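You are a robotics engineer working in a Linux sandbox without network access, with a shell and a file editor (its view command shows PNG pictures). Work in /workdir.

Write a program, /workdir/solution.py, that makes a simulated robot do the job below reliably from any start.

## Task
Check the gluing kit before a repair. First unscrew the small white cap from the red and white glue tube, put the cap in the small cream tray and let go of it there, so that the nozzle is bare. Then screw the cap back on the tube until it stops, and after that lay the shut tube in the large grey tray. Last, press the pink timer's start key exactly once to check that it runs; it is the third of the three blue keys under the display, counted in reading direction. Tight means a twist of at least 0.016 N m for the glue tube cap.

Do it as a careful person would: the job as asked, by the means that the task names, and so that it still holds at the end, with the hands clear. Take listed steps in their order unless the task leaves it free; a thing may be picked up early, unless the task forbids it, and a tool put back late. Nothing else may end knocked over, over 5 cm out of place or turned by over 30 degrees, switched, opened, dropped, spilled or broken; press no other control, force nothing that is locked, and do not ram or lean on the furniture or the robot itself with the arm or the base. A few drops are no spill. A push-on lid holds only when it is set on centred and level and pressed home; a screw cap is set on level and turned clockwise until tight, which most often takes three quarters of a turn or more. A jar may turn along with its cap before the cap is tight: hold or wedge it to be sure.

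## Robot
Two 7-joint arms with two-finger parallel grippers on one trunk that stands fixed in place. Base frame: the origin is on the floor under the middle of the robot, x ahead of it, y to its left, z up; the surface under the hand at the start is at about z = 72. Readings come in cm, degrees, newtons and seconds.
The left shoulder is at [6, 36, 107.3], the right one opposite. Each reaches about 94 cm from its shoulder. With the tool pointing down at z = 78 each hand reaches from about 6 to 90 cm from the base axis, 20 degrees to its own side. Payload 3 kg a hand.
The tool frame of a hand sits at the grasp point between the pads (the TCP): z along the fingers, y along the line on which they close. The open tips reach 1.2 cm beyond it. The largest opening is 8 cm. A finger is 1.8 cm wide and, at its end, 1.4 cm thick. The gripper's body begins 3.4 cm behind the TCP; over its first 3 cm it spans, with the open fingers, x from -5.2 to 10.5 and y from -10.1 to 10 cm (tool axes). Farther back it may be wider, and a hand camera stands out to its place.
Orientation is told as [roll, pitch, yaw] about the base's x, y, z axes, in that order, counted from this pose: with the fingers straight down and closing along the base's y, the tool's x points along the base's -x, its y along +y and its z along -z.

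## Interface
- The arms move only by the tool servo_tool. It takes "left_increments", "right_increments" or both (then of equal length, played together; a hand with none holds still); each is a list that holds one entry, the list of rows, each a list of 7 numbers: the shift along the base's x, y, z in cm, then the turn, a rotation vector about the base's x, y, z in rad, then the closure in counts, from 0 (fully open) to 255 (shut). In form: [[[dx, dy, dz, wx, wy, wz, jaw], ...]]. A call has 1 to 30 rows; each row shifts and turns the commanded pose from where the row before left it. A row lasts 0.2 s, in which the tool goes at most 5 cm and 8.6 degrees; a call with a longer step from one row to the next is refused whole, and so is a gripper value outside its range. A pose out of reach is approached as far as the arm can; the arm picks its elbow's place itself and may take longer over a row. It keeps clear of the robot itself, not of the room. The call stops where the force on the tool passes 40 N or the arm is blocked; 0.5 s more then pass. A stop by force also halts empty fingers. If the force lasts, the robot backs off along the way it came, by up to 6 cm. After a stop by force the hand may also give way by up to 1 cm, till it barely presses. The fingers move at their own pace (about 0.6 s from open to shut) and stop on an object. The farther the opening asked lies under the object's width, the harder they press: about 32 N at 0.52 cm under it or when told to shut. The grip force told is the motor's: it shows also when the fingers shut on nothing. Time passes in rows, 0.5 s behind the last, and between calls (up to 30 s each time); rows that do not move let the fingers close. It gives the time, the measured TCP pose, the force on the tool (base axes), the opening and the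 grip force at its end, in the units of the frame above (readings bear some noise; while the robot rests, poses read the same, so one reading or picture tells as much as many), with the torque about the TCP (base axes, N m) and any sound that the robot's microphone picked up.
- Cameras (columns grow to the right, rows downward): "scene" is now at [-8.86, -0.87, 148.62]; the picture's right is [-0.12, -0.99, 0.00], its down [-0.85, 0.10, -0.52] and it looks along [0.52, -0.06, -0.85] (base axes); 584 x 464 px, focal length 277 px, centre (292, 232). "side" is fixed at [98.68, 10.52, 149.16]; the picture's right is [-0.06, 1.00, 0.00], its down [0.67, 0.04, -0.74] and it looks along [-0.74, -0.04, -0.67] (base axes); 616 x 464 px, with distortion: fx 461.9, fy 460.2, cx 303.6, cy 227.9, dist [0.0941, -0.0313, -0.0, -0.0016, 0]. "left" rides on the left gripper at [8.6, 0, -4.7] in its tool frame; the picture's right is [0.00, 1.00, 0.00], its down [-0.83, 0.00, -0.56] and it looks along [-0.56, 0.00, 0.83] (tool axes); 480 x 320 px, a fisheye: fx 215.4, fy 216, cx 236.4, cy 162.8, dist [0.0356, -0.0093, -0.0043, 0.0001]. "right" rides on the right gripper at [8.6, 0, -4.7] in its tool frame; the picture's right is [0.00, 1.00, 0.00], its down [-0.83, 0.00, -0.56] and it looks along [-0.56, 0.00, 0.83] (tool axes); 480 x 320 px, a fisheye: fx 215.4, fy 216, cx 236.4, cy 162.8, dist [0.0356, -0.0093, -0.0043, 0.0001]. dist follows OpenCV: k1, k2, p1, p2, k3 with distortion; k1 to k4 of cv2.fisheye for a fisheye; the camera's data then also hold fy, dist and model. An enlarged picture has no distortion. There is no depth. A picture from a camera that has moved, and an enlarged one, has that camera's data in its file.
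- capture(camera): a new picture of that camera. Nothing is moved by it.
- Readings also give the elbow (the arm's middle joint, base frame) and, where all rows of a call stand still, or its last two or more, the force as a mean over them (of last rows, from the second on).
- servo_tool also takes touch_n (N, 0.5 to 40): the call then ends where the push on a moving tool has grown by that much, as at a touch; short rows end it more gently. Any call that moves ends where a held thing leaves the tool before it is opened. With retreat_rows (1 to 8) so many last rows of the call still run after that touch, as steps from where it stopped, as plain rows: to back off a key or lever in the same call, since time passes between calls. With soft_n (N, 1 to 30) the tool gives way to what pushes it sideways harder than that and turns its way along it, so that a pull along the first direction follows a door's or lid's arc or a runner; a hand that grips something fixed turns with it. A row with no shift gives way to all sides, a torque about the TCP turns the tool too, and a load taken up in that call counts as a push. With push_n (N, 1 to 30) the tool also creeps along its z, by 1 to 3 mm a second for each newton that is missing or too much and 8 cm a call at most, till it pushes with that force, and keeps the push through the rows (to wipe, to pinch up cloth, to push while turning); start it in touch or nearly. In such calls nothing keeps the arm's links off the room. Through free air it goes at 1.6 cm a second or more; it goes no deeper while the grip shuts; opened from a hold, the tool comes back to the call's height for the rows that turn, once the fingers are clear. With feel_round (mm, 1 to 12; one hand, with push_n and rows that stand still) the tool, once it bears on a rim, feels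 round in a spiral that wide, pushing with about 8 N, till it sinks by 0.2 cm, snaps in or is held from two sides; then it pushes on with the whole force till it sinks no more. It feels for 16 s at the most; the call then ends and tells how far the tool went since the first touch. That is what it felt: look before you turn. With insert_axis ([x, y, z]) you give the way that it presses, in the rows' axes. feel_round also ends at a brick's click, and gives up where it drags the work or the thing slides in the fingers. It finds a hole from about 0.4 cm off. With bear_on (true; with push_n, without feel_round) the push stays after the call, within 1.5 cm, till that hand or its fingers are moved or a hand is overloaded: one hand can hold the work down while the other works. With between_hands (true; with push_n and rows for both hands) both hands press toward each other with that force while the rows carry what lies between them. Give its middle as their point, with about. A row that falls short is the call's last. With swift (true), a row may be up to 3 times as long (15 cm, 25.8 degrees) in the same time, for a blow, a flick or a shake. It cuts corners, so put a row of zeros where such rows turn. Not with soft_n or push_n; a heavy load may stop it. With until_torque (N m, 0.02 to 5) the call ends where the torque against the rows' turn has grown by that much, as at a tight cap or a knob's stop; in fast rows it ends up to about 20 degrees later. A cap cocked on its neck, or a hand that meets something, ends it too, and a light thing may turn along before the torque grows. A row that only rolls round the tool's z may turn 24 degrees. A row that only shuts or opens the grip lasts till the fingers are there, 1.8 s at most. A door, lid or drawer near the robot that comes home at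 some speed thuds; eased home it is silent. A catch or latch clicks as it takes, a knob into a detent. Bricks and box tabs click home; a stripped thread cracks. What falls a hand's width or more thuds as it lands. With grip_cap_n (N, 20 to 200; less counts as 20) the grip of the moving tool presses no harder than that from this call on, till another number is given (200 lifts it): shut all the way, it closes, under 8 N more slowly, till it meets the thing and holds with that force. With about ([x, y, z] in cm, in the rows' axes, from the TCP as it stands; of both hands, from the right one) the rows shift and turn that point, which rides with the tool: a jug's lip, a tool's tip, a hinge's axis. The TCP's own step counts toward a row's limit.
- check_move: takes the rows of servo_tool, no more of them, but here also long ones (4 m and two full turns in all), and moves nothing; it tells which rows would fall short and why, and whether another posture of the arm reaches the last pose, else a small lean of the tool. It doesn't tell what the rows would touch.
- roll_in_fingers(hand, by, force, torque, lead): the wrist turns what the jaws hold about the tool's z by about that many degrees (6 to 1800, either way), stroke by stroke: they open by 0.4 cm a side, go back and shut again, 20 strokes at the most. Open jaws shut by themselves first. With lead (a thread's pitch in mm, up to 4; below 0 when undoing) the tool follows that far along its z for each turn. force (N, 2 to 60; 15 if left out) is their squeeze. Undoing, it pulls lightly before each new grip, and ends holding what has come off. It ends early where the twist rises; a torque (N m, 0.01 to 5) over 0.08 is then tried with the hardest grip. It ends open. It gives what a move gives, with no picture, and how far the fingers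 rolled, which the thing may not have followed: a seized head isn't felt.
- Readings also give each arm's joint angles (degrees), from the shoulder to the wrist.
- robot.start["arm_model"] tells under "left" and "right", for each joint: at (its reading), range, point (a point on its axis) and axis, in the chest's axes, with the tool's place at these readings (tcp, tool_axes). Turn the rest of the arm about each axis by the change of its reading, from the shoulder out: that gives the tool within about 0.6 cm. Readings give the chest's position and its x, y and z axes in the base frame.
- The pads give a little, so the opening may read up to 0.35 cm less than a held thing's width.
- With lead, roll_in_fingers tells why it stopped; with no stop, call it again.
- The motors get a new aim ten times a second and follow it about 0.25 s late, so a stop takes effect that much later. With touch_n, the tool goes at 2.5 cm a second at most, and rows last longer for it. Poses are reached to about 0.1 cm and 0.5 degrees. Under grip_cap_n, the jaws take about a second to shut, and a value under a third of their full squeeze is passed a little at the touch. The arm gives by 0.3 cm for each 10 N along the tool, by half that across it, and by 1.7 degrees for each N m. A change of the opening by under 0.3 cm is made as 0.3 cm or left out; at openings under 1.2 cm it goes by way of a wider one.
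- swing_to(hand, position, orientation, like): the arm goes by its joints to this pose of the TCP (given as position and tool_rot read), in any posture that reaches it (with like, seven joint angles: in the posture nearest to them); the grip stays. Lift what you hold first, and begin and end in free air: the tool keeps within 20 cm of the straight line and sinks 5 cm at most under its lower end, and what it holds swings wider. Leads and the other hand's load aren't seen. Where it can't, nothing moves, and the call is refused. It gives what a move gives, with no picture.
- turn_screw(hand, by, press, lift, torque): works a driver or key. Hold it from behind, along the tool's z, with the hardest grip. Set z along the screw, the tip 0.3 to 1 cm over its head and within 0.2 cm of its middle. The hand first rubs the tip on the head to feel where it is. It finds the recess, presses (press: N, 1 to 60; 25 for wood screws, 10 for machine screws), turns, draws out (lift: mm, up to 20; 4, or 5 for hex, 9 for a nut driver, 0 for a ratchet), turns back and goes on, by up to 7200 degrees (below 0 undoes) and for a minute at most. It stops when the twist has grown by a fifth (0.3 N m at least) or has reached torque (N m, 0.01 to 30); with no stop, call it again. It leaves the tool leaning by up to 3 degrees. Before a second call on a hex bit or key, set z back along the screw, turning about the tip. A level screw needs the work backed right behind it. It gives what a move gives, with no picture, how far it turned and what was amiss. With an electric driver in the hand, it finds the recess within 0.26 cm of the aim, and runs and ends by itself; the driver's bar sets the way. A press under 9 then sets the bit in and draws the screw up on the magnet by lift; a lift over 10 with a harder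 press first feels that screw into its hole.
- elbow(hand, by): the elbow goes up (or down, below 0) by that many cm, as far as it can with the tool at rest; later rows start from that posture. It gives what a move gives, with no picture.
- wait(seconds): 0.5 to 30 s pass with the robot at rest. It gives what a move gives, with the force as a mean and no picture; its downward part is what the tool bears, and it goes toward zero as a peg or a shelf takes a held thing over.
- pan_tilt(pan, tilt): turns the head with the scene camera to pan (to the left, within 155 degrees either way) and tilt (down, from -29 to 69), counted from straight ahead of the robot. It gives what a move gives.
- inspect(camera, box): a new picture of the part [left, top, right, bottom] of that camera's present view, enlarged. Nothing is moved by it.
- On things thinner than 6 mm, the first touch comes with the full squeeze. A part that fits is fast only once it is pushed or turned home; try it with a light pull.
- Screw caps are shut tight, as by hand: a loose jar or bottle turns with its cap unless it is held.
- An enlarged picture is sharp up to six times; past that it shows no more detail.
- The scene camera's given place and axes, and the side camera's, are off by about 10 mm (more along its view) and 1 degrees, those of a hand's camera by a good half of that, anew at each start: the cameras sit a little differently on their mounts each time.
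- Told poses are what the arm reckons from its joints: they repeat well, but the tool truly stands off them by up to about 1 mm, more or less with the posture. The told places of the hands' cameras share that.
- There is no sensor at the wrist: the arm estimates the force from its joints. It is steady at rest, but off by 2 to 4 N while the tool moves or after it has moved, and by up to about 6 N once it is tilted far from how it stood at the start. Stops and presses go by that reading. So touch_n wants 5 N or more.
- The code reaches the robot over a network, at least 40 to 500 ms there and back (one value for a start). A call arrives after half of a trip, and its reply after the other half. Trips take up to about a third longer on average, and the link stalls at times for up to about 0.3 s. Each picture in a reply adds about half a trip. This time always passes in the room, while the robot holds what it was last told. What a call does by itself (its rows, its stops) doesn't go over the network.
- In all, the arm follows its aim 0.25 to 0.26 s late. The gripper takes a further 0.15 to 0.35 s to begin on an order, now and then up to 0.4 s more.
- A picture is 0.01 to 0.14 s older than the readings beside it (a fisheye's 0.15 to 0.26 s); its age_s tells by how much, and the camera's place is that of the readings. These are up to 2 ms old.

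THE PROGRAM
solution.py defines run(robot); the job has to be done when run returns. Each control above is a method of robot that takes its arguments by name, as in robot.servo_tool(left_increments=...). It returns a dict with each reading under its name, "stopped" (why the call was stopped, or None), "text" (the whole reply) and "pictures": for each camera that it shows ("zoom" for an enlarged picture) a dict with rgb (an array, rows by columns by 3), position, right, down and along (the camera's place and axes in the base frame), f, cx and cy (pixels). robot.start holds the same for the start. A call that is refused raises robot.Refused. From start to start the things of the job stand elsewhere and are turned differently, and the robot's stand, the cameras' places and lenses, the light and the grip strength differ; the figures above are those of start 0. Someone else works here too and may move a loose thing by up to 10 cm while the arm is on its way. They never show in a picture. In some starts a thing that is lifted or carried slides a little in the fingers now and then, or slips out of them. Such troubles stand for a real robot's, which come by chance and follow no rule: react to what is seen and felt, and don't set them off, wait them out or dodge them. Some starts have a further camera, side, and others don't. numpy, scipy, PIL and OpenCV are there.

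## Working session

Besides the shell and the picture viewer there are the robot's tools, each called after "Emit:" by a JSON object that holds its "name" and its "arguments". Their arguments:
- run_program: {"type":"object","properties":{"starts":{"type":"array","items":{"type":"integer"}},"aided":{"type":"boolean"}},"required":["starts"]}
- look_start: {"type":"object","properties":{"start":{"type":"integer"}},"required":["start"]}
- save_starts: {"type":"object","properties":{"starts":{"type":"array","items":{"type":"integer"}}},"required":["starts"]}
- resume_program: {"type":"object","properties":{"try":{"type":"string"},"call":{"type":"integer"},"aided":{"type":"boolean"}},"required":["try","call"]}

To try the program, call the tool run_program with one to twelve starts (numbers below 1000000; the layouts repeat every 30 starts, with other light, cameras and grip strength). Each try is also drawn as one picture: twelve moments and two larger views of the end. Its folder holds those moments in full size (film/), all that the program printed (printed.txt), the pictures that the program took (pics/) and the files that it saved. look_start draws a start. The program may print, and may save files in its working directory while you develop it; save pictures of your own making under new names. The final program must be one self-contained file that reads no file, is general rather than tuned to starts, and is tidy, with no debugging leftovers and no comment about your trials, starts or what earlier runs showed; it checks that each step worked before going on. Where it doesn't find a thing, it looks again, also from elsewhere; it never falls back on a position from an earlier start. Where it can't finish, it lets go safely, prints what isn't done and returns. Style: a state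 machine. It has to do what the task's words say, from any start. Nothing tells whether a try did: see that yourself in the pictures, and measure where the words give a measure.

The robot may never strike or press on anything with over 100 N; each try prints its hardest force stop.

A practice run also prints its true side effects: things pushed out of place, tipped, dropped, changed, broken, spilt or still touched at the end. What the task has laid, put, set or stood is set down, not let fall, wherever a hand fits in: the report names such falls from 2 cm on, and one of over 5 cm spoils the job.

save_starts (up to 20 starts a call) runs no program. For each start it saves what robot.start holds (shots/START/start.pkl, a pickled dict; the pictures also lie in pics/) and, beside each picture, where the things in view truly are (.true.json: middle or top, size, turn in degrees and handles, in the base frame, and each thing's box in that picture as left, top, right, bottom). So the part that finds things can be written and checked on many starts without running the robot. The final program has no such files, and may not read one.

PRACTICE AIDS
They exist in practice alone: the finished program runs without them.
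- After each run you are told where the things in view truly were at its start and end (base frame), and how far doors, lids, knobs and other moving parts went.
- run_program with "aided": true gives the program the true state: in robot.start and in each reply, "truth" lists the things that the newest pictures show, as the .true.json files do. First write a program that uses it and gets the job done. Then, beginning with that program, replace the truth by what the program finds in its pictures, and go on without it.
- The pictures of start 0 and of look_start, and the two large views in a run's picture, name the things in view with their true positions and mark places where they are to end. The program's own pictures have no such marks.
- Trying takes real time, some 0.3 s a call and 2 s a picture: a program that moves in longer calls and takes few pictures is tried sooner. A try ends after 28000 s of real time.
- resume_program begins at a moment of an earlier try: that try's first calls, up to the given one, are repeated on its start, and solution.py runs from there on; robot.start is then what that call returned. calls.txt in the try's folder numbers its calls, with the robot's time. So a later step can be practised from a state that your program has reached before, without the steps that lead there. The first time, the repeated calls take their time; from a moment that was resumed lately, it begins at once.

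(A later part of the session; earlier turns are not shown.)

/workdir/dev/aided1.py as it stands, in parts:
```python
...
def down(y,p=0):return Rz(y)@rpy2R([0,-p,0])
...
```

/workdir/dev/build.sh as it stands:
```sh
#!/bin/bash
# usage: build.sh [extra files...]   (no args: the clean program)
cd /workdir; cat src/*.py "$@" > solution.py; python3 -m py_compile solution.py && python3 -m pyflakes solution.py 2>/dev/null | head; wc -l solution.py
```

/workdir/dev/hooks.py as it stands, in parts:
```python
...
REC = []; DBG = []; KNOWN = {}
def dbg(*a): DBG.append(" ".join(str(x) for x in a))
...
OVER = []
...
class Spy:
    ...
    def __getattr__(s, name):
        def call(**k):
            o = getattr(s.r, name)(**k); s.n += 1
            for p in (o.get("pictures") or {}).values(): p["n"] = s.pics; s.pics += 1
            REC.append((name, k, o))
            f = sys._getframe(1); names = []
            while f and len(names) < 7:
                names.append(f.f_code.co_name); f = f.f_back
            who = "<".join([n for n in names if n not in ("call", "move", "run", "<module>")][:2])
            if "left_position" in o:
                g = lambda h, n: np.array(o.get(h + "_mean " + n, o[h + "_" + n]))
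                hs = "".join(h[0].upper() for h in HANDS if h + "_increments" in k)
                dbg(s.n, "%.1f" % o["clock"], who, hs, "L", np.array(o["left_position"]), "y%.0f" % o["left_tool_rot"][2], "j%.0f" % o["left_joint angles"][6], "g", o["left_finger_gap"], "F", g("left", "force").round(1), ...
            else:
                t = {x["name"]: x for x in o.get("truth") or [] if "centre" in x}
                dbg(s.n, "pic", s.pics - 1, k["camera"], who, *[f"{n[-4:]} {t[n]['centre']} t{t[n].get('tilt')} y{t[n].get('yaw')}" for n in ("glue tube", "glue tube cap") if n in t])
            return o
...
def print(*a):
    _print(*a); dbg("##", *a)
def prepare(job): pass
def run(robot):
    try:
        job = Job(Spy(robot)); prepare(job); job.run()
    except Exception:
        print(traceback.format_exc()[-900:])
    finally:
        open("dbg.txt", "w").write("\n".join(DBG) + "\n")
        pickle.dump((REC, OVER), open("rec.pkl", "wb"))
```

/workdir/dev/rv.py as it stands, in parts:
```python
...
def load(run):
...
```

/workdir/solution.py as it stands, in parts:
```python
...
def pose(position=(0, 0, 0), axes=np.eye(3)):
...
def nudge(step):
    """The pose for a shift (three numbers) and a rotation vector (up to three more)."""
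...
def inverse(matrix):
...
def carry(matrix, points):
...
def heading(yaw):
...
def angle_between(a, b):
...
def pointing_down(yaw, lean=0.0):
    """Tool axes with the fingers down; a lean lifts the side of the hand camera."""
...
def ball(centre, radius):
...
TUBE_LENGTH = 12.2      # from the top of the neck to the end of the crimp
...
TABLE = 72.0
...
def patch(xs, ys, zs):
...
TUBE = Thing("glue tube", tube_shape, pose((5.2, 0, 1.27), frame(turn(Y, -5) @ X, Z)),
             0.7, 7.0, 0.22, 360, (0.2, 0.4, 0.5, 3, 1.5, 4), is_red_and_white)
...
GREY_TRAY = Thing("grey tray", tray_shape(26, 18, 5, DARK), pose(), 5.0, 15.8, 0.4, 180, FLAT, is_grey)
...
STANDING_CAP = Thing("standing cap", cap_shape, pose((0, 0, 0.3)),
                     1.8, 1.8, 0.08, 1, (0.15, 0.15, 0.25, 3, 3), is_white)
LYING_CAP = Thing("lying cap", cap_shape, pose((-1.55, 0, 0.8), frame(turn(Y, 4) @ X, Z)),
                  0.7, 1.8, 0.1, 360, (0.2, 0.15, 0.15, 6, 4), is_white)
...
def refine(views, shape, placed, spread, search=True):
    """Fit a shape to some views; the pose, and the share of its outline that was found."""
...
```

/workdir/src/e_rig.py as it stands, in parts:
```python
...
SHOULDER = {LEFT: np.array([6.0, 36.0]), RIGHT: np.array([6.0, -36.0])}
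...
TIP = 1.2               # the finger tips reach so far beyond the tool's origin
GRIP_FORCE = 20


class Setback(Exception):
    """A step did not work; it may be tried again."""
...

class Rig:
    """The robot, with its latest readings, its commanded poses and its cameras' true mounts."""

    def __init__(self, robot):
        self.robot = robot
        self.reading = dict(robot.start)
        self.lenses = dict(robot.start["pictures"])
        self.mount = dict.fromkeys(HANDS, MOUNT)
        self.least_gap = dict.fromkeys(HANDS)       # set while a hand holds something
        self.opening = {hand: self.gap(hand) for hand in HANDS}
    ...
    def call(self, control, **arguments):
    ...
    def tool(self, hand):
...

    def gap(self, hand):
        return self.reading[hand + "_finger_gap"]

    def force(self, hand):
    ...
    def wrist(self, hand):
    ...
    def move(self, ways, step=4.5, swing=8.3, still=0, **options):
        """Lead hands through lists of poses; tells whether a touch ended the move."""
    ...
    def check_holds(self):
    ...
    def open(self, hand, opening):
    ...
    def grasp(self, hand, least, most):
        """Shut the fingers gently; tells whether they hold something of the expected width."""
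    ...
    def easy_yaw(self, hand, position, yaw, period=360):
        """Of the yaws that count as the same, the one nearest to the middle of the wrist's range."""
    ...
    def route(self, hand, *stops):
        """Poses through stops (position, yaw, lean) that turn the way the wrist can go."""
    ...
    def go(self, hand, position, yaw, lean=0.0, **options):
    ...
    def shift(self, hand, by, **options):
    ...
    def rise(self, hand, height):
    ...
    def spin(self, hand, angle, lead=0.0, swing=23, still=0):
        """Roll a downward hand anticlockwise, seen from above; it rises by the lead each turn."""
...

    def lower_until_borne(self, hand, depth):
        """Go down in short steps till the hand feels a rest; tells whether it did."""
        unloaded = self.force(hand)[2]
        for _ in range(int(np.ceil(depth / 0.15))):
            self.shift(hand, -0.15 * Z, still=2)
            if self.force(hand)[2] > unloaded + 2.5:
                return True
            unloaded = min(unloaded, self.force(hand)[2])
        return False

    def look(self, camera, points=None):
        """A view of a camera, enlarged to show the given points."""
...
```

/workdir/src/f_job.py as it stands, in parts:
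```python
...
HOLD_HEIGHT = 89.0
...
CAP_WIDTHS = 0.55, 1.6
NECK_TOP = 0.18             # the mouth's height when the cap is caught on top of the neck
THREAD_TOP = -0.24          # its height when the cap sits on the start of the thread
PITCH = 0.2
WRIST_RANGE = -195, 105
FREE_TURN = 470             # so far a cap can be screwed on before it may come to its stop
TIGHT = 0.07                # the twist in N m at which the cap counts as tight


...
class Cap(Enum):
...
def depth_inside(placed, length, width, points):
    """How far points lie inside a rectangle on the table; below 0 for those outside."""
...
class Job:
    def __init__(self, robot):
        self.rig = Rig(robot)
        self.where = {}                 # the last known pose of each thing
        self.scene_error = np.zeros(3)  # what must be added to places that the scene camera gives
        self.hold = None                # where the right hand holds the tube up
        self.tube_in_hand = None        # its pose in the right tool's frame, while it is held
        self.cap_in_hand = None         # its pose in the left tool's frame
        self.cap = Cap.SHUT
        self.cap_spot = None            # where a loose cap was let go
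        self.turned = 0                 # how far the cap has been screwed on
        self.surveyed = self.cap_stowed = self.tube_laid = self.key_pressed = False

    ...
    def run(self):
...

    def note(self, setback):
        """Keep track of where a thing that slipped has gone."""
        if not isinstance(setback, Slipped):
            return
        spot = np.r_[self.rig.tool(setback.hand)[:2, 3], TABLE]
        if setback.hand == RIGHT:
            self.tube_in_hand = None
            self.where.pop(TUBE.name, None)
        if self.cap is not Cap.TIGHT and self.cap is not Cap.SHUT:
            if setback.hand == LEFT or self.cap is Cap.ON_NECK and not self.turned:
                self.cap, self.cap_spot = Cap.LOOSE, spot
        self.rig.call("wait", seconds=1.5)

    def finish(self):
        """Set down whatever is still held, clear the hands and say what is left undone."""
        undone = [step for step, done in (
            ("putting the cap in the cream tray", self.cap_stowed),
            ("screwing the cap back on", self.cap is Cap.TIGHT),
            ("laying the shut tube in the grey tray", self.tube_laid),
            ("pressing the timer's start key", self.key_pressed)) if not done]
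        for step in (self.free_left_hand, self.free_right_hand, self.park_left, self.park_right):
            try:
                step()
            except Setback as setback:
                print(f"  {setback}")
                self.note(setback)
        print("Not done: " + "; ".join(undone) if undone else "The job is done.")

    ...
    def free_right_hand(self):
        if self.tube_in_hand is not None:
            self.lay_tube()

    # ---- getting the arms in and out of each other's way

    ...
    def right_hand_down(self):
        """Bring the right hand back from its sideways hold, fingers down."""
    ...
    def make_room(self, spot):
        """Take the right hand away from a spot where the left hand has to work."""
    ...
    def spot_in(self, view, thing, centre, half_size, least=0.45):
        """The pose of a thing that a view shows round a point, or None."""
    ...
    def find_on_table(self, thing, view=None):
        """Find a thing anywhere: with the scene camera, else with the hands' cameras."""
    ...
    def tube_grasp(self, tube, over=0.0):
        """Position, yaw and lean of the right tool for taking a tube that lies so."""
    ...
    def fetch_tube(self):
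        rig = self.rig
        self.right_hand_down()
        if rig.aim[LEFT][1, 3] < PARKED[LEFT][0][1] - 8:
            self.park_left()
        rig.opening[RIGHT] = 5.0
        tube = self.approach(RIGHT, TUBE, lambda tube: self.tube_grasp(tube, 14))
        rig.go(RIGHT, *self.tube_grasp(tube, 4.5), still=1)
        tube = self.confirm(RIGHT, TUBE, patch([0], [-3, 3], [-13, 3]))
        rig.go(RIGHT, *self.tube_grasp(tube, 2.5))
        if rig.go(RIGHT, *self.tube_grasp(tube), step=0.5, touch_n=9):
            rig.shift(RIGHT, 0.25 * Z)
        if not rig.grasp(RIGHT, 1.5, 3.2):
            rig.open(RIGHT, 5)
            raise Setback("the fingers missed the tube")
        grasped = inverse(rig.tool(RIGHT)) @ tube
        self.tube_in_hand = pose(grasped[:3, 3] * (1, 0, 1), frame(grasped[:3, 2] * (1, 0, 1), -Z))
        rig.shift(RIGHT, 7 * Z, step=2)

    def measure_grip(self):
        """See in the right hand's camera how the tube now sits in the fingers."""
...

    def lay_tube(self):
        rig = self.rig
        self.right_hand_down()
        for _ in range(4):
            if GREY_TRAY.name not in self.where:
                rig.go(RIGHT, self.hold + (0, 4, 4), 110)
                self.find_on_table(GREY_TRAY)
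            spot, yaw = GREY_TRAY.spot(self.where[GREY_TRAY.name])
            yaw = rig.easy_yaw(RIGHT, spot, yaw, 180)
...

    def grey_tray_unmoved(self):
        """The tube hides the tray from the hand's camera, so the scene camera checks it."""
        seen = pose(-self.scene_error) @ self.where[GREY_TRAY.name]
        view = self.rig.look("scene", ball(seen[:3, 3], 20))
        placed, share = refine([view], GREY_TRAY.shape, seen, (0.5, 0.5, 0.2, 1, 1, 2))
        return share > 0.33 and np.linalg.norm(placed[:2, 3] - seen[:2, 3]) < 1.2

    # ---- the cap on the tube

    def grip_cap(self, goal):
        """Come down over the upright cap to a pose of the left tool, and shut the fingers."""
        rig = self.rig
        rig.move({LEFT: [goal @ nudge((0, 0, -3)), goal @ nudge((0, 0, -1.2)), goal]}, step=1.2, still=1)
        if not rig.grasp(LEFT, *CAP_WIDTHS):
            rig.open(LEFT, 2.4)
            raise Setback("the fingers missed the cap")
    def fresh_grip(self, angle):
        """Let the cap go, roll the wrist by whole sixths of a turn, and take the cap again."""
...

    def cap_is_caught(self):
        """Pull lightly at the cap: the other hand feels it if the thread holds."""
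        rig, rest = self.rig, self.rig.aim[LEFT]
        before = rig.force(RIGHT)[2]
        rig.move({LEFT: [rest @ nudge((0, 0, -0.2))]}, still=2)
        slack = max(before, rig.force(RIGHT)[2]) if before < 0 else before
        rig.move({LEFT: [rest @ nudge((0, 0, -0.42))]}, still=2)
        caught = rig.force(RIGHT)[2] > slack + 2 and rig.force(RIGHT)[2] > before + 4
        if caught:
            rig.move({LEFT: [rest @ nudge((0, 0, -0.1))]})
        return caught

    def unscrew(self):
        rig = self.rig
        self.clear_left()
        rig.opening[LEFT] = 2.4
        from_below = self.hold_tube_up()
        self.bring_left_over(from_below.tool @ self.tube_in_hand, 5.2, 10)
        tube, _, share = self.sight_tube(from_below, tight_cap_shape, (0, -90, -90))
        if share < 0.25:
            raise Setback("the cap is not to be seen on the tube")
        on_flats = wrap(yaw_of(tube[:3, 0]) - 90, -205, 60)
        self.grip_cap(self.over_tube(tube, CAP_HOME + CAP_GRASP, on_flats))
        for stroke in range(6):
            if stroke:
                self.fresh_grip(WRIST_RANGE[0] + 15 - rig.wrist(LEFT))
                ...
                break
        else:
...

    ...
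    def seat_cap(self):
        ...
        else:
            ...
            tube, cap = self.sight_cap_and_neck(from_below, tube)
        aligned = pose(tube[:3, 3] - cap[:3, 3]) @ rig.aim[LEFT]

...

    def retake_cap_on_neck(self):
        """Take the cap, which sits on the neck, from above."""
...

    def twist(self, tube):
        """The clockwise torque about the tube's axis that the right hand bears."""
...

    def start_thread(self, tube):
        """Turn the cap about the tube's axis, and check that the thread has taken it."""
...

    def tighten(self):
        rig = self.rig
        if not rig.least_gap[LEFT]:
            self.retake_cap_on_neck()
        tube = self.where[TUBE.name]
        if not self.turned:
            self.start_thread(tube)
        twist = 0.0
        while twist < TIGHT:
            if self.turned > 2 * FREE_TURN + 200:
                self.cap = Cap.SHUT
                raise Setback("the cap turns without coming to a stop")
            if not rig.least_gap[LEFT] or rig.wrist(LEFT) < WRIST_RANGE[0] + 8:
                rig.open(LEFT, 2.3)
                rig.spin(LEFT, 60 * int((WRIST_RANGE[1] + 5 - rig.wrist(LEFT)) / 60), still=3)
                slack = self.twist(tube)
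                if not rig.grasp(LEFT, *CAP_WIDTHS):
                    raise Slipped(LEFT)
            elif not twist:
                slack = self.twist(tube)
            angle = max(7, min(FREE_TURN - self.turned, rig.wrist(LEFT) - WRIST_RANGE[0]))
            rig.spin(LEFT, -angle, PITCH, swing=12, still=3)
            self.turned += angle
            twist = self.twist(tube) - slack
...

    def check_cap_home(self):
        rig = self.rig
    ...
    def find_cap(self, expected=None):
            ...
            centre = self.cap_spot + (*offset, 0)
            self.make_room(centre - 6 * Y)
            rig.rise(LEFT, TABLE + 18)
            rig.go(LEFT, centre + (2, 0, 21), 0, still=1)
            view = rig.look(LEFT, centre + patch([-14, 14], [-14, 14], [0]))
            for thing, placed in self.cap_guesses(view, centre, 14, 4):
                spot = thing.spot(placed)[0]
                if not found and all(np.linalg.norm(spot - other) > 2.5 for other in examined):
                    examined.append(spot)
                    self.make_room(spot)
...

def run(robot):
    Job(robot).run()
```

```bash
cd /workdir; grep -l roll_in runs/*/calls.txt; for r in $(grep -l roll_in runs/*/calls.txt); do d=$(dirname $r); echo "== $d"; grep -B1 roll_in $r | tail -8 | tr '\n' ';'; echo; grep -i "roll" $d/printed.txt | cut -c1-330 | head -8; done; for r in 013_start33 013_start56; do echo == $r; grep "turned" runs/$r/printed.txt | cut -c1-120; done
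```

```text
runs/006_start1/calls.txt
runs/007_start1/calls.txt
runs/008_start1/calls.txt
runs/009_start1/calls.txt
runs/010_start1/calls.txt
runs/011_start1/calls.txt
runs/012_start1/calls.txt
== runs/006_start1
22 30.9 s inspect;23 53.3 s roll_in_fingers;--;25 54.0 s inspect;26 77.0 s roll_in_fingers;--;28 77.7 s inspect;29 101.2 s roll_in_fingers;
fingers rolled: -180.0
fingers rolled: -180.0
fingers rolled: -180.0
== runs/007_start1
25 54.0 s inspect;26 77.0 s roll_in_fingers;--;28 77.7 s inspect;29 101.2 s roll_in_fingers;--;31 101.9 s inspect;32 110.7 s roll_in_fingers;
{'stopped': 'it has come off its thread and is still held', 'clock': 110.7, 'fingers rolled': -120.0, 'strokes': 2}
== runs/008_start1
25 54.0 s inspect;26 77.0 s roll_in_fingers;--;28 77.7 s inspect;29 101.2 s roll_in_fingers;--;31 101.9 s inspect;32 110.7 s roll_in_fingers;
== runs/009_start1
31 101.9 s inspect;32 110.7 s roll_in_fingers;--;91 168.9 s inspect;92 230.7 s roll_in_fingers;--;94 231.3 s inspect;95 257.3 s roll_in_fingers;
{'stopped': None, 'clock': 230.7, 'fingers rolled': 437.0, 'strokes': 10}
{'stopped': 'the twist at the wrist rose to the torque asked for', 'clock': 257.3, 'fingers rolled': 89.0, 'strokes': 3}
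== runs/010_start1
31 101.9 s inspect;32 110.7 s roll_in_fingers;--;91 168.9 s inspect;92 230.7 s roll_in_fingers;--;94 231.3 s inspect;95 257.3 s roll_in_fingers;
== runs/011_start1
31 101.9 s inspect;32 110.7 s roll_in_fingers;--;91 168.9 s inspect;92 230.7 s roll_in_fingers;--;94 231.3 s inspect;95 257.3 s roll_in_fingers;
== runs/012_start1
25 54.0 s inspect;26 77.0 s roll_in_fingers;--;28 77.7 s inspect;29 101.2 s roll_in_fingers;--;31 101.9 s inspect;32 110.7 s roll_in_fingers;
== 013_start33
  turned 2.599999999999998 dM -0.02 [-0.18, -0.28, 0.03] 1.15
  turned 10.700000000000001 dM -0.01 [-0.12, 0.04, 0.13] 1.15
  turned 50.2 dM -0.07 [0.03, -0.08, 0.08] 1.15
== 013_start56
  turned 7.9 dM 0.04 [0.05, -0.13, -0.05] 0.75
  turned 3.200000000000001 dM 0.01 [-0.1, -0.24, -0.09] 0.75
  turned 1.8999999999999995 dM 0.02 [-0.23, -0.18, 0.1] 0.75
  turned 1.3999999999999995 dM 0.01 [-0.15, -0.26, -0.03] 0.75
  turned 16.0 dM 0.01 [0.04, 0.05, 0.22] 0.75
  turned 50.199999999999996 dM 0.16 [0.03, -0.14, 0.06] 0.75
  turned 8.299999999999997 dM 0.23 [-0.02, -0.04, -0.01] 0.75
  turned 4.700000000000003 dM 0.22 [-0.07, -0.3, 0.03] 0.75
  turned 1.6000000000000085 dM 0.27 [-0.06, -0.33, 0.04] 0.75
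  turned 1.5 dM 0.25 [0.16, -0.24, 0.12] 0.75
```

```bash
cd /workdir; for r in 009 010 011 012; do echo "== $r"; tail -32 runs/${r}_start1/printed.txt | cut -c1-190; done | head -130
```

```text
== 009
left 151.8 [51.69, 5.66, 96.16] [0.1, -0.4, -60.2] F [0.9, -0.5, 0.5] M [0.06, -0.07, 0.04] gap 1.15 g 20.7 q [13.3, 8.5, 20.5, 125.9, -4.0, 45.8, -23.8]
left 153.9 [51.83, 5.65, 94.25] [0.1, -0.3, -60.2] F [1.2, -0.1, 2.1] M [-0.05, 0.07, -0.01] gap 1.15 g 21.1 q [13.5, 10.6, 20.2, 126.4, -5.2, 43.4, -23.1]
   truth glue tube {'centre': [51.7, 5.6, 86.9], 'yaw': -176.0, 'tilt': 0, 'foot_top_z': [79.8, 94.0]}
   truth glue tube cap {'centre': [51.8, 5.6, 94.2], 'yaw': 0.0, 'tilt': 0, 'foot_top_z': [92.6, 95.8]}
[51.74, 5.67, 94.16] [1.06, -0.66, 0.95] [51.81, 5.22, 89.32] [-0.2, -0.39, 1.79]
[51.75, 5.67, 93.87] [1.91, -0.04, 0.74] [51.81, 5.22, 89.32] [-0.2, -0.38, 1.8]
[51.78, 5.67, 93.74] [2.53, -0.76, 1.42] [51.81, 5.22, 89.32] [-0.19, -0.37, 1.82]
[51.74, 5.67, 93.48] [1.93, 0.29, 0.8] [51.82, 5.22, 89.32] [0.76, -1.18, 2.27]
[51.78, 5.59, 93.42] [1.65, 2.97, 5.02] [51.83, 5.14, 89.25] [1.54, -2.23, -1.29]
[51.76, 5.61, 93.34] [2.02, 2.46, 8.7] [51.82, 5.15, 89.19] [1.48, -2.77, -4.5]
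   truth glue tube {'centre': [51.7, 5.5, 86.8], 'yaw': -176.0, 'tilt': 0, 'foot_top_z': [79.7, 93.9]}
   truth glue tube cap {'centre': [51.7, 5.5, 93.3], 'yaw': 0.0, 'tilt': 0, 'foot_top_z': [91.7, 94.9]}
{'stopped': None, 'clock': 230.7, 'fingers rolled': 437.0, 'strokes': 10}
left 230.7 [51.71, 5.63, 93.03] [-0.1, 0.3, 162.4] F [1.3, 0.1, 1.6] M [-0.06, 0.09, -0.15] gap 1.92 g 0.1 q [-9.2, 15.3, 43.3, 126.5, -15.6, 43.0, -153.0]
right 230.7 [51.84, 5.22, 89.32] [24.7, -90.0, 75.1] F [1.0, -0.8, 2.4] M [-0.55, -0.39, 0.23] gap 2.33 g 19.2 q [-41.9, 87.6, 73.2, 122.2, 30.5, 24.3, -130.1]
   truth glue tube {'centre': [51.7, 5.6, 86.9], 'yaw': -176.0, 'tilt': 1, 'foot_top_z': [79.8, 94.1]}
   truth glue tube cap {'centre': [51.7, 5.5, 93.1], 'yaw': -78.0, 'tilt': 1, 'foot_top_z': [91.5, 94.7]}
{'stopped': 'the twist at the wrist rose to the torque asked for', 'clock': 257.3, 'fingers rolled': 89.0, 'strokes': 3}
left 257.3 [51.72, 5.66, 92.97] [0.5, 0.0, -112.5] F [0.7, -0.4, 1.4] M [-0.03, -0.19, -0.05] gap 1.92 g 0.1 q [2.8, 12.9, 31.0, 126.9, -10.1, 41.9, -71.9]
right 257.3 [51.84, 5.22, 89.32] [23.5, -90.0, 76.3] F [1.1, -1.6, 0.8] M [-0.45, -0.41, 0.17] gap 2.33 g 18.9 q [-41.9, 87.6, 73.2, 122.2, 30.5, 24.3, -130.1]
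   truth glue tube {'centre': [51.7, 5.6, 86.9], 'yaw': -176.0, 'tilt': 1, 'foot_top_z': [79.8, 94.1]}
   truth glue tube cap {'centre': [51.7, 5.5, 93.1], 'yaw': -173.0, 'tilt': 1, 'foot_top_z': [91.5, 94.7]}
== 010
Traceback (most recent call last):
  File "solution.py", line 13, in run
    for a in [-5,-5,-10,-10]:step(a)
                             ~~~~^^^
  File "solution.py", line 12, in step
    print(a,'yaw',o['left_tool_rot'][2],'M',m,'MR',o['right_moment'],'gap',o['left_finger_gap'],'cap',truth(o,'glue tube cap')['yaw'],truth(o,'glue tube cap')['centre'][2],'tube',truth(o,'gl
                  ~^^^^^^^^^^^^^^^^^
KeyError: 'left_tool_rot'
== 011
-5 yaw -107.7 M [-0.07, 0.02, 0.04] MR [-0.46, -0.42, 0.2] gap 1.15 cap -169.0 93.1 tube -176.0 {}
-5 yaw -102.7 M [0.03, -0.03, -0.1] MR [-0.45, -0.41, 0.18] gap 1.15 cap -164.0 93.1 tube -176.0 {}
-10 yaw -92.7 M [-0.11, 0.15, -0.05] MR [-0.46, -0.39, 0.18] gap 1.15 cap -154.0 93.1 tube -176.0 {}
-10 yaw -82.8 M [0.07, 0.13, -0.09] MR [-0.46, -0.38, 0.17] gap 1.15 cap -144.0 93.1 tube -176.0 {}
5 yaw -87.4 M [0.0, -0.05, 0.0] MR [-0.46, -0.39, 0.19] gap 1.15 cap -148.0 93.1 tube -176.0 {}
5 yaw -92.7 M [-0.06, -0.04, -0.05] MR [-0.45, -0.41, 0.17] gap 1.15 cap -153.0 93.1 tube -176.0 {}
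5 yaw -97.6 M [-0.08, 0.11, 0.03] MR [-0.46, -0.41, 0.17] gap 1.15 cap -158.0 93.1 tube -176.0 {}
5 yaw -102.7 M [0.08, 0.11, -0.05] MR [-0.46, -0.43, 0.16] gap 1.15 cap -163.0 93.1 tube -176.0 {}
3 yaw -105.8 M [0.02, -0.01, -0.11] MR [-0.45, -0.43, 0.16] gap 1.15 cap -167.0 93.1 tube -176.0 {}
3 yaw -108.6 M [0.09, -0.12, 0.07] MR [-0.45, -0.44, 0.15] gap 1.15 cap -169.0 93.1 tube -176.0 {}
3 yaw -111.6 M [0.02, 0.07, 0.06] MR [-0.41, -0.43, 0.12] gap 1.15 cap -172.0 93.1 tube -176.0 {}
3 yaw -114.4 M [0.08, -0.01, -0.03] MR [-0.41, -0.42, 0.11] gap 1.15 cap -175.0 93.1 tube -176.0 {}
3 yaw -117.5 M [-0.04, 0.13, -0.03] MR [-0.41, -0.42, 0.12] gap 1.15 cap -178.0 93.1 tube -176.0 {}
3 yaw -120.4 M [-0.08, 0.06, 0.02] MR [-0.4, -0.42, 0.09] gap 1.15 cap 179.0 93.1 tube -176.0 {}
3 yaw -123.2 M [0.04, 0.03, 0.14] MR [-0.43, -0.38, -0.1] gap 1.15 cap 178.0 93.1 tube -176.0 {}
3 yaw -126.2 M [0.02, 0.04, 0.2] MR [-0.42, -0.36, -0.15] gap 1.15 cap 177.0 93.1 tube -176.0 {}
3 yaw -129.2 M [-0.06, 0.17, 0.23] MR [-0.42, -0.38, -0.14] gap 1.18 cap 178.0 93.1 tube -176.0 {}
3 yaw -132.2 M [0.01, 0.06, 0.24] MR [-0.44, -0.36, -0.13] gap 1.18 cap 178.0 93.1 tube -176.0 {}
3 yaw -135.3 M [-0.06, 0.03, 0.13] MR [-0.38, -0.41, -0.05] gap 1.22 cap 178.0 93.1 tube -176.0 {}
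3 yaw -138.2 M [-0.03, 0.3, 0.12] MR [-0.39, -0.39, -0.03] gap 1.26 cap 178.0 93.1 tube -176.0 {}
3 yaw -141.5 M [-0.14, 0.12, 0.12] MR [-0.38, -0.39, -0.02] gap 1.26 cap 178.0 93.1 tube -176.0 {}
3 yaw -144.3 M [0.14, 0.33, 0.15] MR [-0.38, -0.39, -0.01] gap 1.26 cap 178.0 93.1 tube -176.0 {}
6 yaw -150.3 M [-0.15, 0.12, 0.18] MR [-0.37, -0.38, 0.03] gap 1.29 cap 178.0 93.1 tube -176.0 {}
6 yaw -156.3 M [0.12, 0.13, -0.03] MR [-0.39, -0.37, 0.05] gap 1.29 cap 179.0 93.1 tube -176.0 {}
6 yaw -162.5 M [-0.01, -0.01, 0.0] MR [-0.39, -0.36, 0.09] gap 1.26 cap 179.0 93.1 tube -176.0 {}
6 yaw -168.7 M [0.22, -0.06, -0.04] MR [-0.37, -0.3, 0.19] gap 1.22 cap 179.0 93.1 tube -176.0 {}
6 yaw -174.7 M [-0.06, 0.15, 0.0] MR [-0.31, -0.26, 0.28] gap 1.18 cap 179.0 93.1 tube -176.0 {}
6 yaw 179.6 M [-0.14, 0.1, -0.02] MR [-0.32, -0.25, 0.2] gap 1.15 cap 179.0 93.1 tube -176.0 {}
6 yaw 173.7 M [-0.19, -0.03, 0.11] MR [-0.46, -0.31, 0.02] gap 1.15 cap 177.0 93.1 tube -176.0 {}
6 yaw 167.5 M [0.09, -0.04, 0.17] MR [-0.46, -0.31, 0.04] gap 1.22 cap 178.0 93.1 tube -176.0 {}
== 012
(0, 0) [ 0.09 -0.03] 0.79:[-0.2, -0.0, -0.2] 0.75:[0.6, -0.5, -3.2] 0.36:[1.6, -0.4, -0.8] 0.29:[1.4, -0.0, -2.8] 48
(0.08, 0) [ 0.17 -0.04] 0.82:[0.0, -0.0, -0.1] 0.75:[0.9, -0.4, -3.0] 0.69:[0.6, -0.5, -6.7] 38
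(0, 0.08) [0.13 0.  ] 0.78:[-0.1, -0.5, -0.9] 0.73:[-0.1, -0.2, -3.6] 0.71:[-0.3, -0.1, -6.8] 36
(-0.08, 0) [ 0.02 -0.04] 0.81:[-0.2, -0.2, -0.6] 0.76:[0.7, -0.3, -3.0] 0.38:[0.6, -0.6, -0.4] 0.31:[1.2, -0.6, -3.0] 45
(0, -0.08) [ 0.09 -0.16] 0.81:[0.0, 0.2, -0.9] 0.76:[0.1, 0.0, -4.0] 0.70:[1.8, 0.0, -6.8] 40
(0.15, 0) [ 0.21 -0.06] 0.81:[0.4, 0.2, -0.8] 0.72:[1.2, -0.6, -3.6] 0.72:[1.8, -1.1, -7.0] 41
(0, 0.15) [0.09 0.06] 0.80:[0.0, 0.6, -0.8] 0.75:[0.4, 0.0, -2.8] 0.69:[2.1, 0.2, -6.0] 41
(-0.15, 0) [-0.05 -0.04] 0.82:[-0.0, 0.0, -0.2] 0.75:[-0.5, 0.9, -2.2] 0.42:[-0.6, 0.5, -3.9] 0.33:[0.1, 0.7, -3.9] 44
(0, -0.15) [ 0.05 -0.19] 0.82:[0.3, -0.1, -0.7] 0.75:[1.1, 0.5, -4.0] 0.70:[2.2, -0.4, -6.8] 33
(0.22, 0) [ 0.21 -0.09] 0.83:[0.6, -0.3, -0.8] 0.74:[-0.2, -0.9, -1.9] 0.66:[0.4, -0.6, -4.0] 46
(0, 0.22) [0.08 0.16] 0.83:[-0.6, -0.8, -1.3] 0.78:[-0.1, -0.6, -3.8] 0.72:[1.3, -0.8, -6.7] 37
   truth glue tube {'centre': [51.7, 5.6, 87.0], 'yaw': -176.0, 'tilt': 1, 'foot_top_z': [79.8, 94.1]}
   truth glue tube cap {'centre': [51.7, 5.8, 94.2], 'yaw': 0.0, 'tilt': 1, 'foot_top_z': [92.6, 95.8]}
```

```bash
cd /workdir; for r in 013_start33 013_start56 013_start39; do echo == $r; grep -E "over_neck|felt|screwing|tight|shut|turned" runs/$r/printed.txt | cut -c1-170; done; grep -n "roll_in" runs/009_start1/solution.py | cut -c1-250
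```

```text
== 013_start33
88s/521 over_neck left [54.6, 8.5, 86.6] y-175 t1 in [2.34, 0.05, 0.52] | [54.7, 8.6, 94.2] y130 t2 in [0.0, 0.1, 0.3]
107s/615 felt left [54.6, 8.6, 86.5] y-174 t3 in [2.45, 0.03, 0.54] | [54.7, 8.7, 94.0] y130 t3 in [-0.05, 0.1, 0.34]
111s/635 screwing left [54.7, 8.5, 86.4] y-174 t1 in [2.5, -0.03, 0.47] | [54.9, 8.7, 94.0] y-80 t1 in [0.13, -0.09, 0.29]
120s/679 screwing left [54.8, 8.2, 86.5] y-174 t7 in [2.48, 0.02, 0.25] | [55.3, 9.1, 93.8] y-137 t27 in [0.97, -0.11, -0.04]
  turned 2.599999999999998 dM -0.02 [-0.18, -0.28, 0.03] 1.15
  turned 10.700000000000001 dM -0.01 [-0.12, 0.04, 0.13] 1.15
  turned 50.2 dM -0.07 [0.03, -0.08, 0.08] 1.15
130s/734 tight left [54.7, 8.3, 86.5] y-174 t7 in [2.51, -0.0, 0.28] | [54.5, 9.0, 94.1] y17 t15 in [0.23, 0.17, -0.31]
132s/745 shut left [54.7, 8.3, 86.5] y-174 t7 in [2.5, 0.01, 0.29] | [54.5, 8.5, 93.8] y22 t30 in [0.3, 0.02, 3.11]
== 013_start56
114s/624 over_neck left [64.8, 8.3, 86.4] y-174 t3 in [2.53, 0.03, 0.48] | [64.8, 8.3, 94.0] y130 t0 in [0.02, -0.05, 0.28]
134s/729 felt left [64.8, 8.5, 86.3] y-173 t6 in [2.61, 0.03, 0.68] | [65.0, 8.1, 93.8] y130 t1 in [0.04, -0.06, 0.36]
139s/763 screwing left [64.8, 8.4, 86.4] y-174 t3 in [2.6, 0.04, 0.52] | [65.0, 8.2, 93.4] y-80 t1 in [-0.01, 0.04, 0.29]
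149s/825 screwing left [65.0, 8.2, 86.3] y-174 t0 in [2.68, 0.03, 0.45] | [65.1, 8.2, 92.7] y79 t1 in [0.21, 0.07, 0.88]
  turned 7.9 dM 0.04 [0.05, -0.13, -0.05] 0.75
  turned 3.200000000000001 dM 0.01 [-0.1, -0.24, -0.09] 0.75
  turned 1.8999999999999995 dM 0.02 [-0.23, -0.18, 0.1] 0.75
  turned 1.3999999999999995 dM 0.01 [-0.15, -0.26, -0.03] 0.75
  turned 16.0 dM 0.01 [0.04, 0.05, 0.22] 0.75
  turned 50.199999999999996 dM 0.16 [0.03, -0.14, 0.06] 0.75
  turned 8.299999999999997 dM 0.23 [-0.02, -0.04, -0.01] 0.75
  turned 4.700000000000003 dM 0.22 [-0.07, -0.3, 0.03] 0.75
  turned 1.6000000000000085 dM 0.27 [-0.06, -0.33, 0.04] 0.75
  turned 1.5 dM 0.25 [0.16, -0.24, 0.12] 0.75
171s/968 tight left [64.8, 8.3, 86.4] y-173 t0 in [2.61, 0.05, 0.42] | [64.8, 8.3, 92.6] y-17 t0 in [0.18, -0.07, 0.96]
174s/985 shut left [64.8, 8.3, 86.4] y-173 t0 in [2.62, 0.04, 0.42] | [64.8, 8.3, 92.6] y-17 t0 in [-0.03, 0.16, 4.05]
== 013_start39
106s/596 over_neck left [54.6, 8.5, 86.8] y-175 t1 in [2.24, 0.06, 0.5] | [54.6, 8.6, 94.1] y130 t1 in [0.01, 0.06, 0.21]
126s/703 felt left [54.7, 8.6, 86.5] y-174 t2 in [2.42, -0.02, 0.59] | [54.6, 8.4, 93.0] y130 t2 in [0.02, 0.04, 0.15]
131s/733 screwing left [54.7, 8.5, 86.5] y-174 t1 in [2.41, -0.03, 0.51] | [54.6, 8.4, 92.9] y-80 t1 in [-0.02, 0.02, 0.11]
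141s/785 screwing left [54.5, 8.5, 86.6] y-174 t1 in [2.43, 0.05, 0.5] | [54.5, 8.5, 92.9] y79 t0 in [-0.1, -0.06, -0.31]
  turned 2.299999999999997 dM 0.01 [-0.12, -0.16, 0.02] 1.14
  turned 4.800000000000001 dM -0.03 [0.05, -0.1, -0.14] 1.14
  turned 3.4000000000000004 dM -0.02 [-0.11, -0.1, -0.04] 1.14
  turned 1.0999999999999996 dM -0.03 [0.0, 0.06, -0.02] 1.14
  turned 50.0 dM -0.03 [0.13, -0.1, -0.11] 1.14
  turned 2.5 dM -0.05 [-0.25, -0.19, -0.06] 1.14
157s/856 tight left [54.7, 8.5, 86.6] y-174 t0 in [2.43, -0.05, 0.54] | [54.7, 8.4, 92.8] y15 t0 in [-0.09, 0.03, -0.26]
160s/869 shut left [54.7, 8.5, 86.6] y-174 t0 in [2.42, -0.04, 0.55] | [54.7, 8.4, 92.8] y15 t0 in [-0.14, -0.05, 4.11]
15:        o=b.call('roll_in_fingers',hand='left',by=900,force=15,lead=2,torque=0.03);print(extra(o));b.show('left');b.show('right')
```

```bash
cd /workdir; python3 - <<'EOF'
p='src/f_job.py';s=open(p).read()
def rep(a,b,new,incl=False):
    global s
    i=s.index(a);j=s.index(b,i)
    s=s[:i]+new+s[j:]
def sub(old,new):
    global s
    assert s.count(old)==1,(s.count(old),old)
    s=s.replace(old,new)

sub('''THREAD_TOP = -0.24          # its height when the cap sits on the start of the thread''',
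    '''THREAD_TOP = -0.28          # its height when the cap sits on the start of the thread''')
sub('''FREE_TURN = 470             # so far a cap can be screwed on before it may come to its stop
TIGHT = 0.07                # the twist in N m at which the cap counts as tight
''','''FREE_TURN = 450             # so far a cap can be screwed on before it may come to its stop
TIGHT = 0.07                # the twist in N m to which the cap is tightened
GIVE = 0.06                 # how far both arms together give for each newton between them
''')

rep('    def note(self, setback):','    def finish(self):','''    def note(self, setback):
        """Keep track of where a thing that slipped has gone."""
        if not isinstance(setback, Slipped):
            return
        rig = self.rig
        place = rig.tool(setback.hand)[:3, 3]
        if setback.hand == RIGHT:
            self.tube_in_hand = None
            self.where.pop(TUBE.name, None)
            if self.cap is Cap.ON_NECK and not self.turned:
                self.cap, self.cap_spot = Cap.LOOSE, np.r_[place[:2], TABLE]
        elif self.cap not in (Cap.SHUT, Cap.TIGHT):
            over_neck = np.linalg.norm(place[:2] - rig.tool(RIGHT)[:2, 3]) < 3
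            self.cap = Cap.ON_NECK if over_neck else Cap.LOOSE
            self.cap_spot = np.r_[place[:2], TABLE]
        rig.call("wait", seconds=1.5)

''')
sub('''        if self.tube_in_hand is not None:
            self.lay_tube()
''','''        if self.tube_in_hand is not None:
            self.right_hand_down()
            self.set_tube_down(*self.tube_origin)
''')
sub('''        self.cap_in_hand = None         # its pose in the left tool's frame
''','''        self.tube_origin = None         # the spot where it was picked up, and the hand's yaw
        self.cap_in_hand = None         # its pose in the left tool's frame
''')
sub('''        grasped = inverse(rig.tool(RIGHT)) @ tube
''','''        grasped = inverse(rig.tool(RIGHT)) @ tube
        self.tube_origin = np.r_[rig.aim[RIGHT][:2, 3], TABLE], self.tube_grasp(tube)[1]
''')

rep('    def lay_tube(self):','    # ---- the cap on the tube','''    def set_tube_down(self, spot, yaw):
        """Lay the tube down with the hand over a spot, and let go of it."""
        rig = self.rig
        rig.go(RIGHT, spot + 11 * Z, yaw, -5)
        slope = angle_between(self.tube_in_hand[:3, 2], -Z) - 90
        lean = float(np.clip(-5 - slope, -9, 9))
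        underside = carry(pose(axes=pointing_down(yaw, lean)) @ self.tube_in_hand,
                          [(0, 0, -1.2), (0, 0, -TUBE_LENGTH)])[:, 2] - (1.2, 0.1)
        height = max(0.6 - underside.min(), 2.2)
        if rig.go(RIGHT, spot + height * Z, yaw, lean, step=0.5, touch_n=8):
            if rig.aim[RIGHT][2, 3] > TABLE + height + 1.2:
                rig.rise(RIGHT, HOLD_HEIGHT)
                raise Setback("something is in the way of the tube")
            rig.shift(RIGHT, 0.2 * Z)
        rig.open(RIGHT, 4.6)
        self.where[TUBE.name], self.tube_in_hand = rig.tool(RIGHT) @ self.tube_in_hand, None
        rig.shift(RIGHT, 5 * Z, step=1.7)

    def grey_tray_seems_unmoved(self):
        """Check what the hand and the tube leave to be seen of the tray."""
        seen = pose(-self.scene_error) @ self.where[GREY_TRAY.name]
        view = self.rig.look("scene", ball(seen[:3, 3], 20))
        placed, share = refine([view], GREY_TRAY.shape, seen, (0.5, 0.5, 0.2, 1, 1, 2))
        return share > 0.24 and np.linalg.norm(placed[:2, 3] - seen[:2, 3]) < 1.2

    def lay_tube(self):
        rig = self.rig
        self.right_hand_down()
        last_spot = np.zeros(3)
        for _ in range(4):
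            if GREY_TRAY.name not in self.where:
                rig.rise(RIGHT, HOLD_HEIGHT)
                rig.go(RIGHT, self.hold + (0, 4, 4), 110)
                self.find_on_table(GREY_TRAY)
            tray = self.where.pop(GREY_TRAY.name)
            spot, yaw = GREY_TRAY.spot(tray)
            yaw = rig.easy_yaw(RIGHT, spot, yaw, 180)
            middle = spot + 1.8 * heading(yaw)
            way = rig.route(RIGHT, (middle + 16 * Z, yaw, -5), (middle + 11 * Z, yaw, -5))
            rig.move({RIGHT: way}, still=1)
            if np.linalg.norm(spot - last_spot) < 1.5 or self.seems_unmoved(GREY_TRAY, tray):
                break
            last_spot = spot
        else:
            raise Setback("the grey tray does not stay in one place")
        self.measure_grip()
        self.set_tube_down(middle, yaw)
        rig.go(RIGHT, middle + 21 * Z, yaw, still=1)
        view = rig.look(RIGHT, spot + patch([-15, 15], [-15, 15], [0]))
        tube, seen = (self.spot_in(view, thing, spot, 8, 0.3) for thing in (TUBE, GREY_TRAY))
        if tube is None:
            raise Setback("the tube is not to be seen in the grey tray")
        tray = self.where[GREY_TRAY.name] = tray if seen is None else seen
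        if depth_inside(tray, 26, 18, carry(tube, [2.5 * Z, -TUBE_LENGTH * Z])).min() < 0:
            raise Setback("the tube does not lie inside the grey tray")
        self.tube_laid = True

''')
rep('    def grey_tray_seems_unmoved(self):','    def lay_tube(self):','''    def seems_unmoved(self, thing, placed):
        """Check what the scene camera can see of a thing past the arm."""
        seen = pose(-self.scene_error) @ placed
        view = self.rig.look("scene", ball(seen[:3, 3], 1.25 * thing.radius))
        fitted, share = refine([view], thing.shape, seen, (0.5, 0.5, 0.2, 1, 1, 2))
        return share > 0.24 and np.linalg.norm(fitted[:2, 3] - seen[:2, 3]) < 1.2

''')

rep('    def cap_is_caught(self):','    def unscrew(self):','''    def cap_is_caught(self):
        """Pull lightly at the cap: the other hand feels it if the thread holds."""
        rig, rest, pulls = self.rig, self.rig.aim[LEFT], []
        for lift in (0.25, 0.55):
            rig.move({LEFT: [rest @ nudge((0, 0, -lift))]}, still=2)
            pulls.append(rig.force(RIGHT)[2] - rig.tool(LEFT)[2, 3] / GIVE)
        caught = pulls[1] - pulls[0] > -2
        if caught:
            rig.move({LEFT: [rest @ nudge((0, 0, -0.05))]})
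        return caught

''')

rep('        aligned = pose(tube[:3, 3] - cap[:3, 3]) @ rig.aim[LEFT]','    def retake_cap_on_neck(self):','''        self.where[TUBE.name] = tube
        self.press_over_neck(tube, pose(tube[:3, 3] - cap[:3, 3] + rig.lag(LEFT)) @ rig.aim[LEFT])
        crosswise, self.cap = self.cap is Cap.CROSSWISE, Cap.ON_NECK
        if crosswise:
            rig.open(LEFT, 2.6)
            rig.move({LEFT: [rig.aim[LEFT] @ nudge((0, 0, -5))]}, step=1.5)

    def press_over_neck(self, tube, aligned):
        """Press the cap lightly on the neck and circle till it sinks down to the thread."""
        rig = self.rig

        def mouth_at(height, aside=np.zeros(3)):
            return pose(tube[:3, :3] @ (aside + height * Z)) @ aligned

        def push():
            return (rig.lag(LEFT)[2] / GIVE - rig.force(RIGHT)[2]) / 2

        rig.move({LEFT: [mouth_at(2.4), mouth_at(NECK_TOP + 0.3)]}, step=0.6, still=2)
        unloaded, height = push(), THREAD_TOP + 0.11
        rig.move({LEFT: [mouth_at(height)]}, step=0.2, still=2)
        for radius in np.arange(0.14, 0.36, 0.035):
            if push() - unloaded < 2:
                break
            circle = [mouth_at(height, radius * heading(angle)) for angle in range(0, 400, 40)]
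            rig.move({LEFT: circle + [mouth_at(height)]}, step=0.3, still=2)
        if push() - unloaded < 2:
            for height in THREAD_TOP - np.arange(0.1, 0.5, 0.1):
                rig.move({LEFT: [mouth_at(height)]}, still=2)
                if push() - unloaded > 1.3:
                    return
        rig.move({LEFT: [mouth_at(3)]}, step=1.2)
        raise Setback("the cap does not find the thread")

''')

rep('    def twist(self, tube):','    def start_thread(self, tube):','')
rep('    def tighten(self):','    def check_cap_home(self):','''    def tighten(self):
        rig = self.rig
        if not rig.least_gap[LEFT]:
            self.retake_cap_on_neck()
        if not self.turned:
            self.start_thread(self.where[TUBE.name])
            self.fresh_grip(WRIST_RANGE[1] + 5 - rig.wrist(LEFT))
            angle = min(FREE_TURN - self.turned, rig.wrist(LEFT) - WRIST_RANGE[0])
            self.turned += angle
            rig.spin(LEFT, -angle, PITCH, swing=12)
        for _ in range(4):
            rolled, stopped = rig.roll(LEFT, 240, TIGHT, PITCH)
            self.turned += rolled
            if stopped and rolled < 20:
                break
        else:
            self.cap = Cap.SHUT
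            raise Setback("the cap turns without coming to a stop")
        print(f"  the cap is at its stop after {self.turned:.0f} degrees")
        rig.open(LEFT, 2.4)
        self.check_cap_home()

''')
sub('''            self.make_room(centre - 6 * Y)
            rig.rise(LEFT, TABLE + 18)
            rig.go(LEFT, centre + (2, 0, 21), 0, still=1)
''','''            self.make_room(centre - 6 * Y)
            rig.rise(LEFT, TABLE + 18)
            rig.go(LEFT, within_reach(LEFT, centre + (2, 0, 21)), 0, still=1)
''')
sub('''                if not found and all(np.linalg.norm(spot - other) > 2.5 for other in examined):
''','''                new = all(np.linalg.norm(spot - other) > 2.5 for other in examined)
                if new and not found and np.linalg.norm(within_reach(LEFT, spot) - spot) < 1:
''')
open(p,'w').write(s)

p='src/e_rig.py';s=open(p).read()
sub('''class Rig:
''','''def within_reach(hand, position):
    """The nearest place that a hand can get to with its fingers down."""
    out = position[:2] - SHOULDER[hand]
    return np.r_[SHOULDER[hand] + out * min(1, REACH / np.linalg.norm(out)), position[2]]


class Rig:
''')
sub('''GRIP_FORCE = 20
''','''REACH = 78
GRIP_FORCE = 20
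''')
sub('''    def gap(self, hand):''','''    def lag(self, hand):
        return self.tool(hand)[:3, 3] - self.aim[hand][:3, 3]

    def gap(self, hand):''')
sub('''    def lower_until_borne(''','''    def roll(self, hand, angle, torque, lead):
        """Screw on what is between the fingers; tells how far, and whether the twist ended it."""
        self.least_gap[hand] = None
        reply = self.call("roll_in_fingers", hand=hand, by=angle, torque=torque, lead=10 * lead)
        self.aim[hand], self.opening[hand] = self.tool(hand), self.gap(hand)
        self.check_holds()
        return reply["fingers rolled"], "twist" in (reply["stopped"] or "")

    def lower_until_borne(''')
open(p,'w').write(s)

p='dev/hooks.py';s=open(p).read()
rep('def prepare(job): pass','def run(robot):','''def prepare(job): pass
RESUME = None
STATES = {}
_next = Job.next_state
def _snap(self):
    import copy
    d = {k: v for k, v in self.__dict__.items() if k != "rig"}; d["cap"] = self.cap.name; d["where"] = dict(self.where)
    if "cap" in d["where"]: d["where"]["cap"] = (d["where"]["cap"][0].name, d["where"]["cap"][1])
    r = {k: v for k, v in self.rig.__dict__.items() if k != "robot"}
    STATES[self.rig.robot.n] = copy.deepcopy((d, r)); st = _next(self); dbg("STATE", st.name, "call", self.rig.robot.n)
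    return st
Job.next_state = _snap
def restore(spy, run, call):
    d, r = pickle.load(open(f"/workdir/runs/{run}/states.pkl", "rb"))[call]
    job = Job.__new__(Job); job.__dict__.update(d); job.rig = Rig.__new__(Rig); job.rig.__dict__.update(r); job.rig.robot = spy; spy.n = call
    job.cap = Cap[d["cap"]]
    if "cap" in job.where: job.where["cap"] = ({t.name: t for t in (STANDING_CAP, LYING_CAP)}[job.where["cap"][0]], job.where["cap"][1])
    return job
_home = Job.check_cap_home
def _prove(self):
    rig = self.rig; rig.grasp(LEFT, *CAP_WIDTHS); g = [rig.gap(LEFT)]
    for _ in range(2): rig.spin(LEFT, -13, swing=5, still=1); g.append(rig.gap(LEFT))
    print("  PROOF gaps", g); rig.open(LEFT, 2.4); _home(self)
Job.check_cap_home = _prove
''')
sub('job = Job(Spy(robot)); prepare(job)','job = restore(Spy(robot), *RESUME) if RESUME else Job(Spy(robot)); prepare(job)')
sub('''        pickle.dump((REC, OVER), open("rec.pkl", "wb"))''','''        pickle.dump((REC, OVER), open("rec.pkl", "wb")); pickle.dump(STATES, open("states.pkl", "wb"))''')
sub('''o["stopped"] or "", o.get("heard") or "")''','''o["stopped"] or "", {a: b for a, b in o.items() if not a.startswith(("left_", "right_", "chest", "head", "stopped")) and a not in ("text", "clock", "pictures", "truth")} or "")''')
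open(p,'w').write(s)
EOF
dev/build.sh dev/hooks.py; grep -n "by=" runs/006_start1/solution.py | cut -c1-200 | head -3
```

```text
1659 solution.py
27:        o=b.call('roll_in_fingers',hand='left',by=-180,force=15,lead=-2);print(o['text'][:300],'...',o['text'][-300:],o['stopped']);b.show('left');b.show('right')
```

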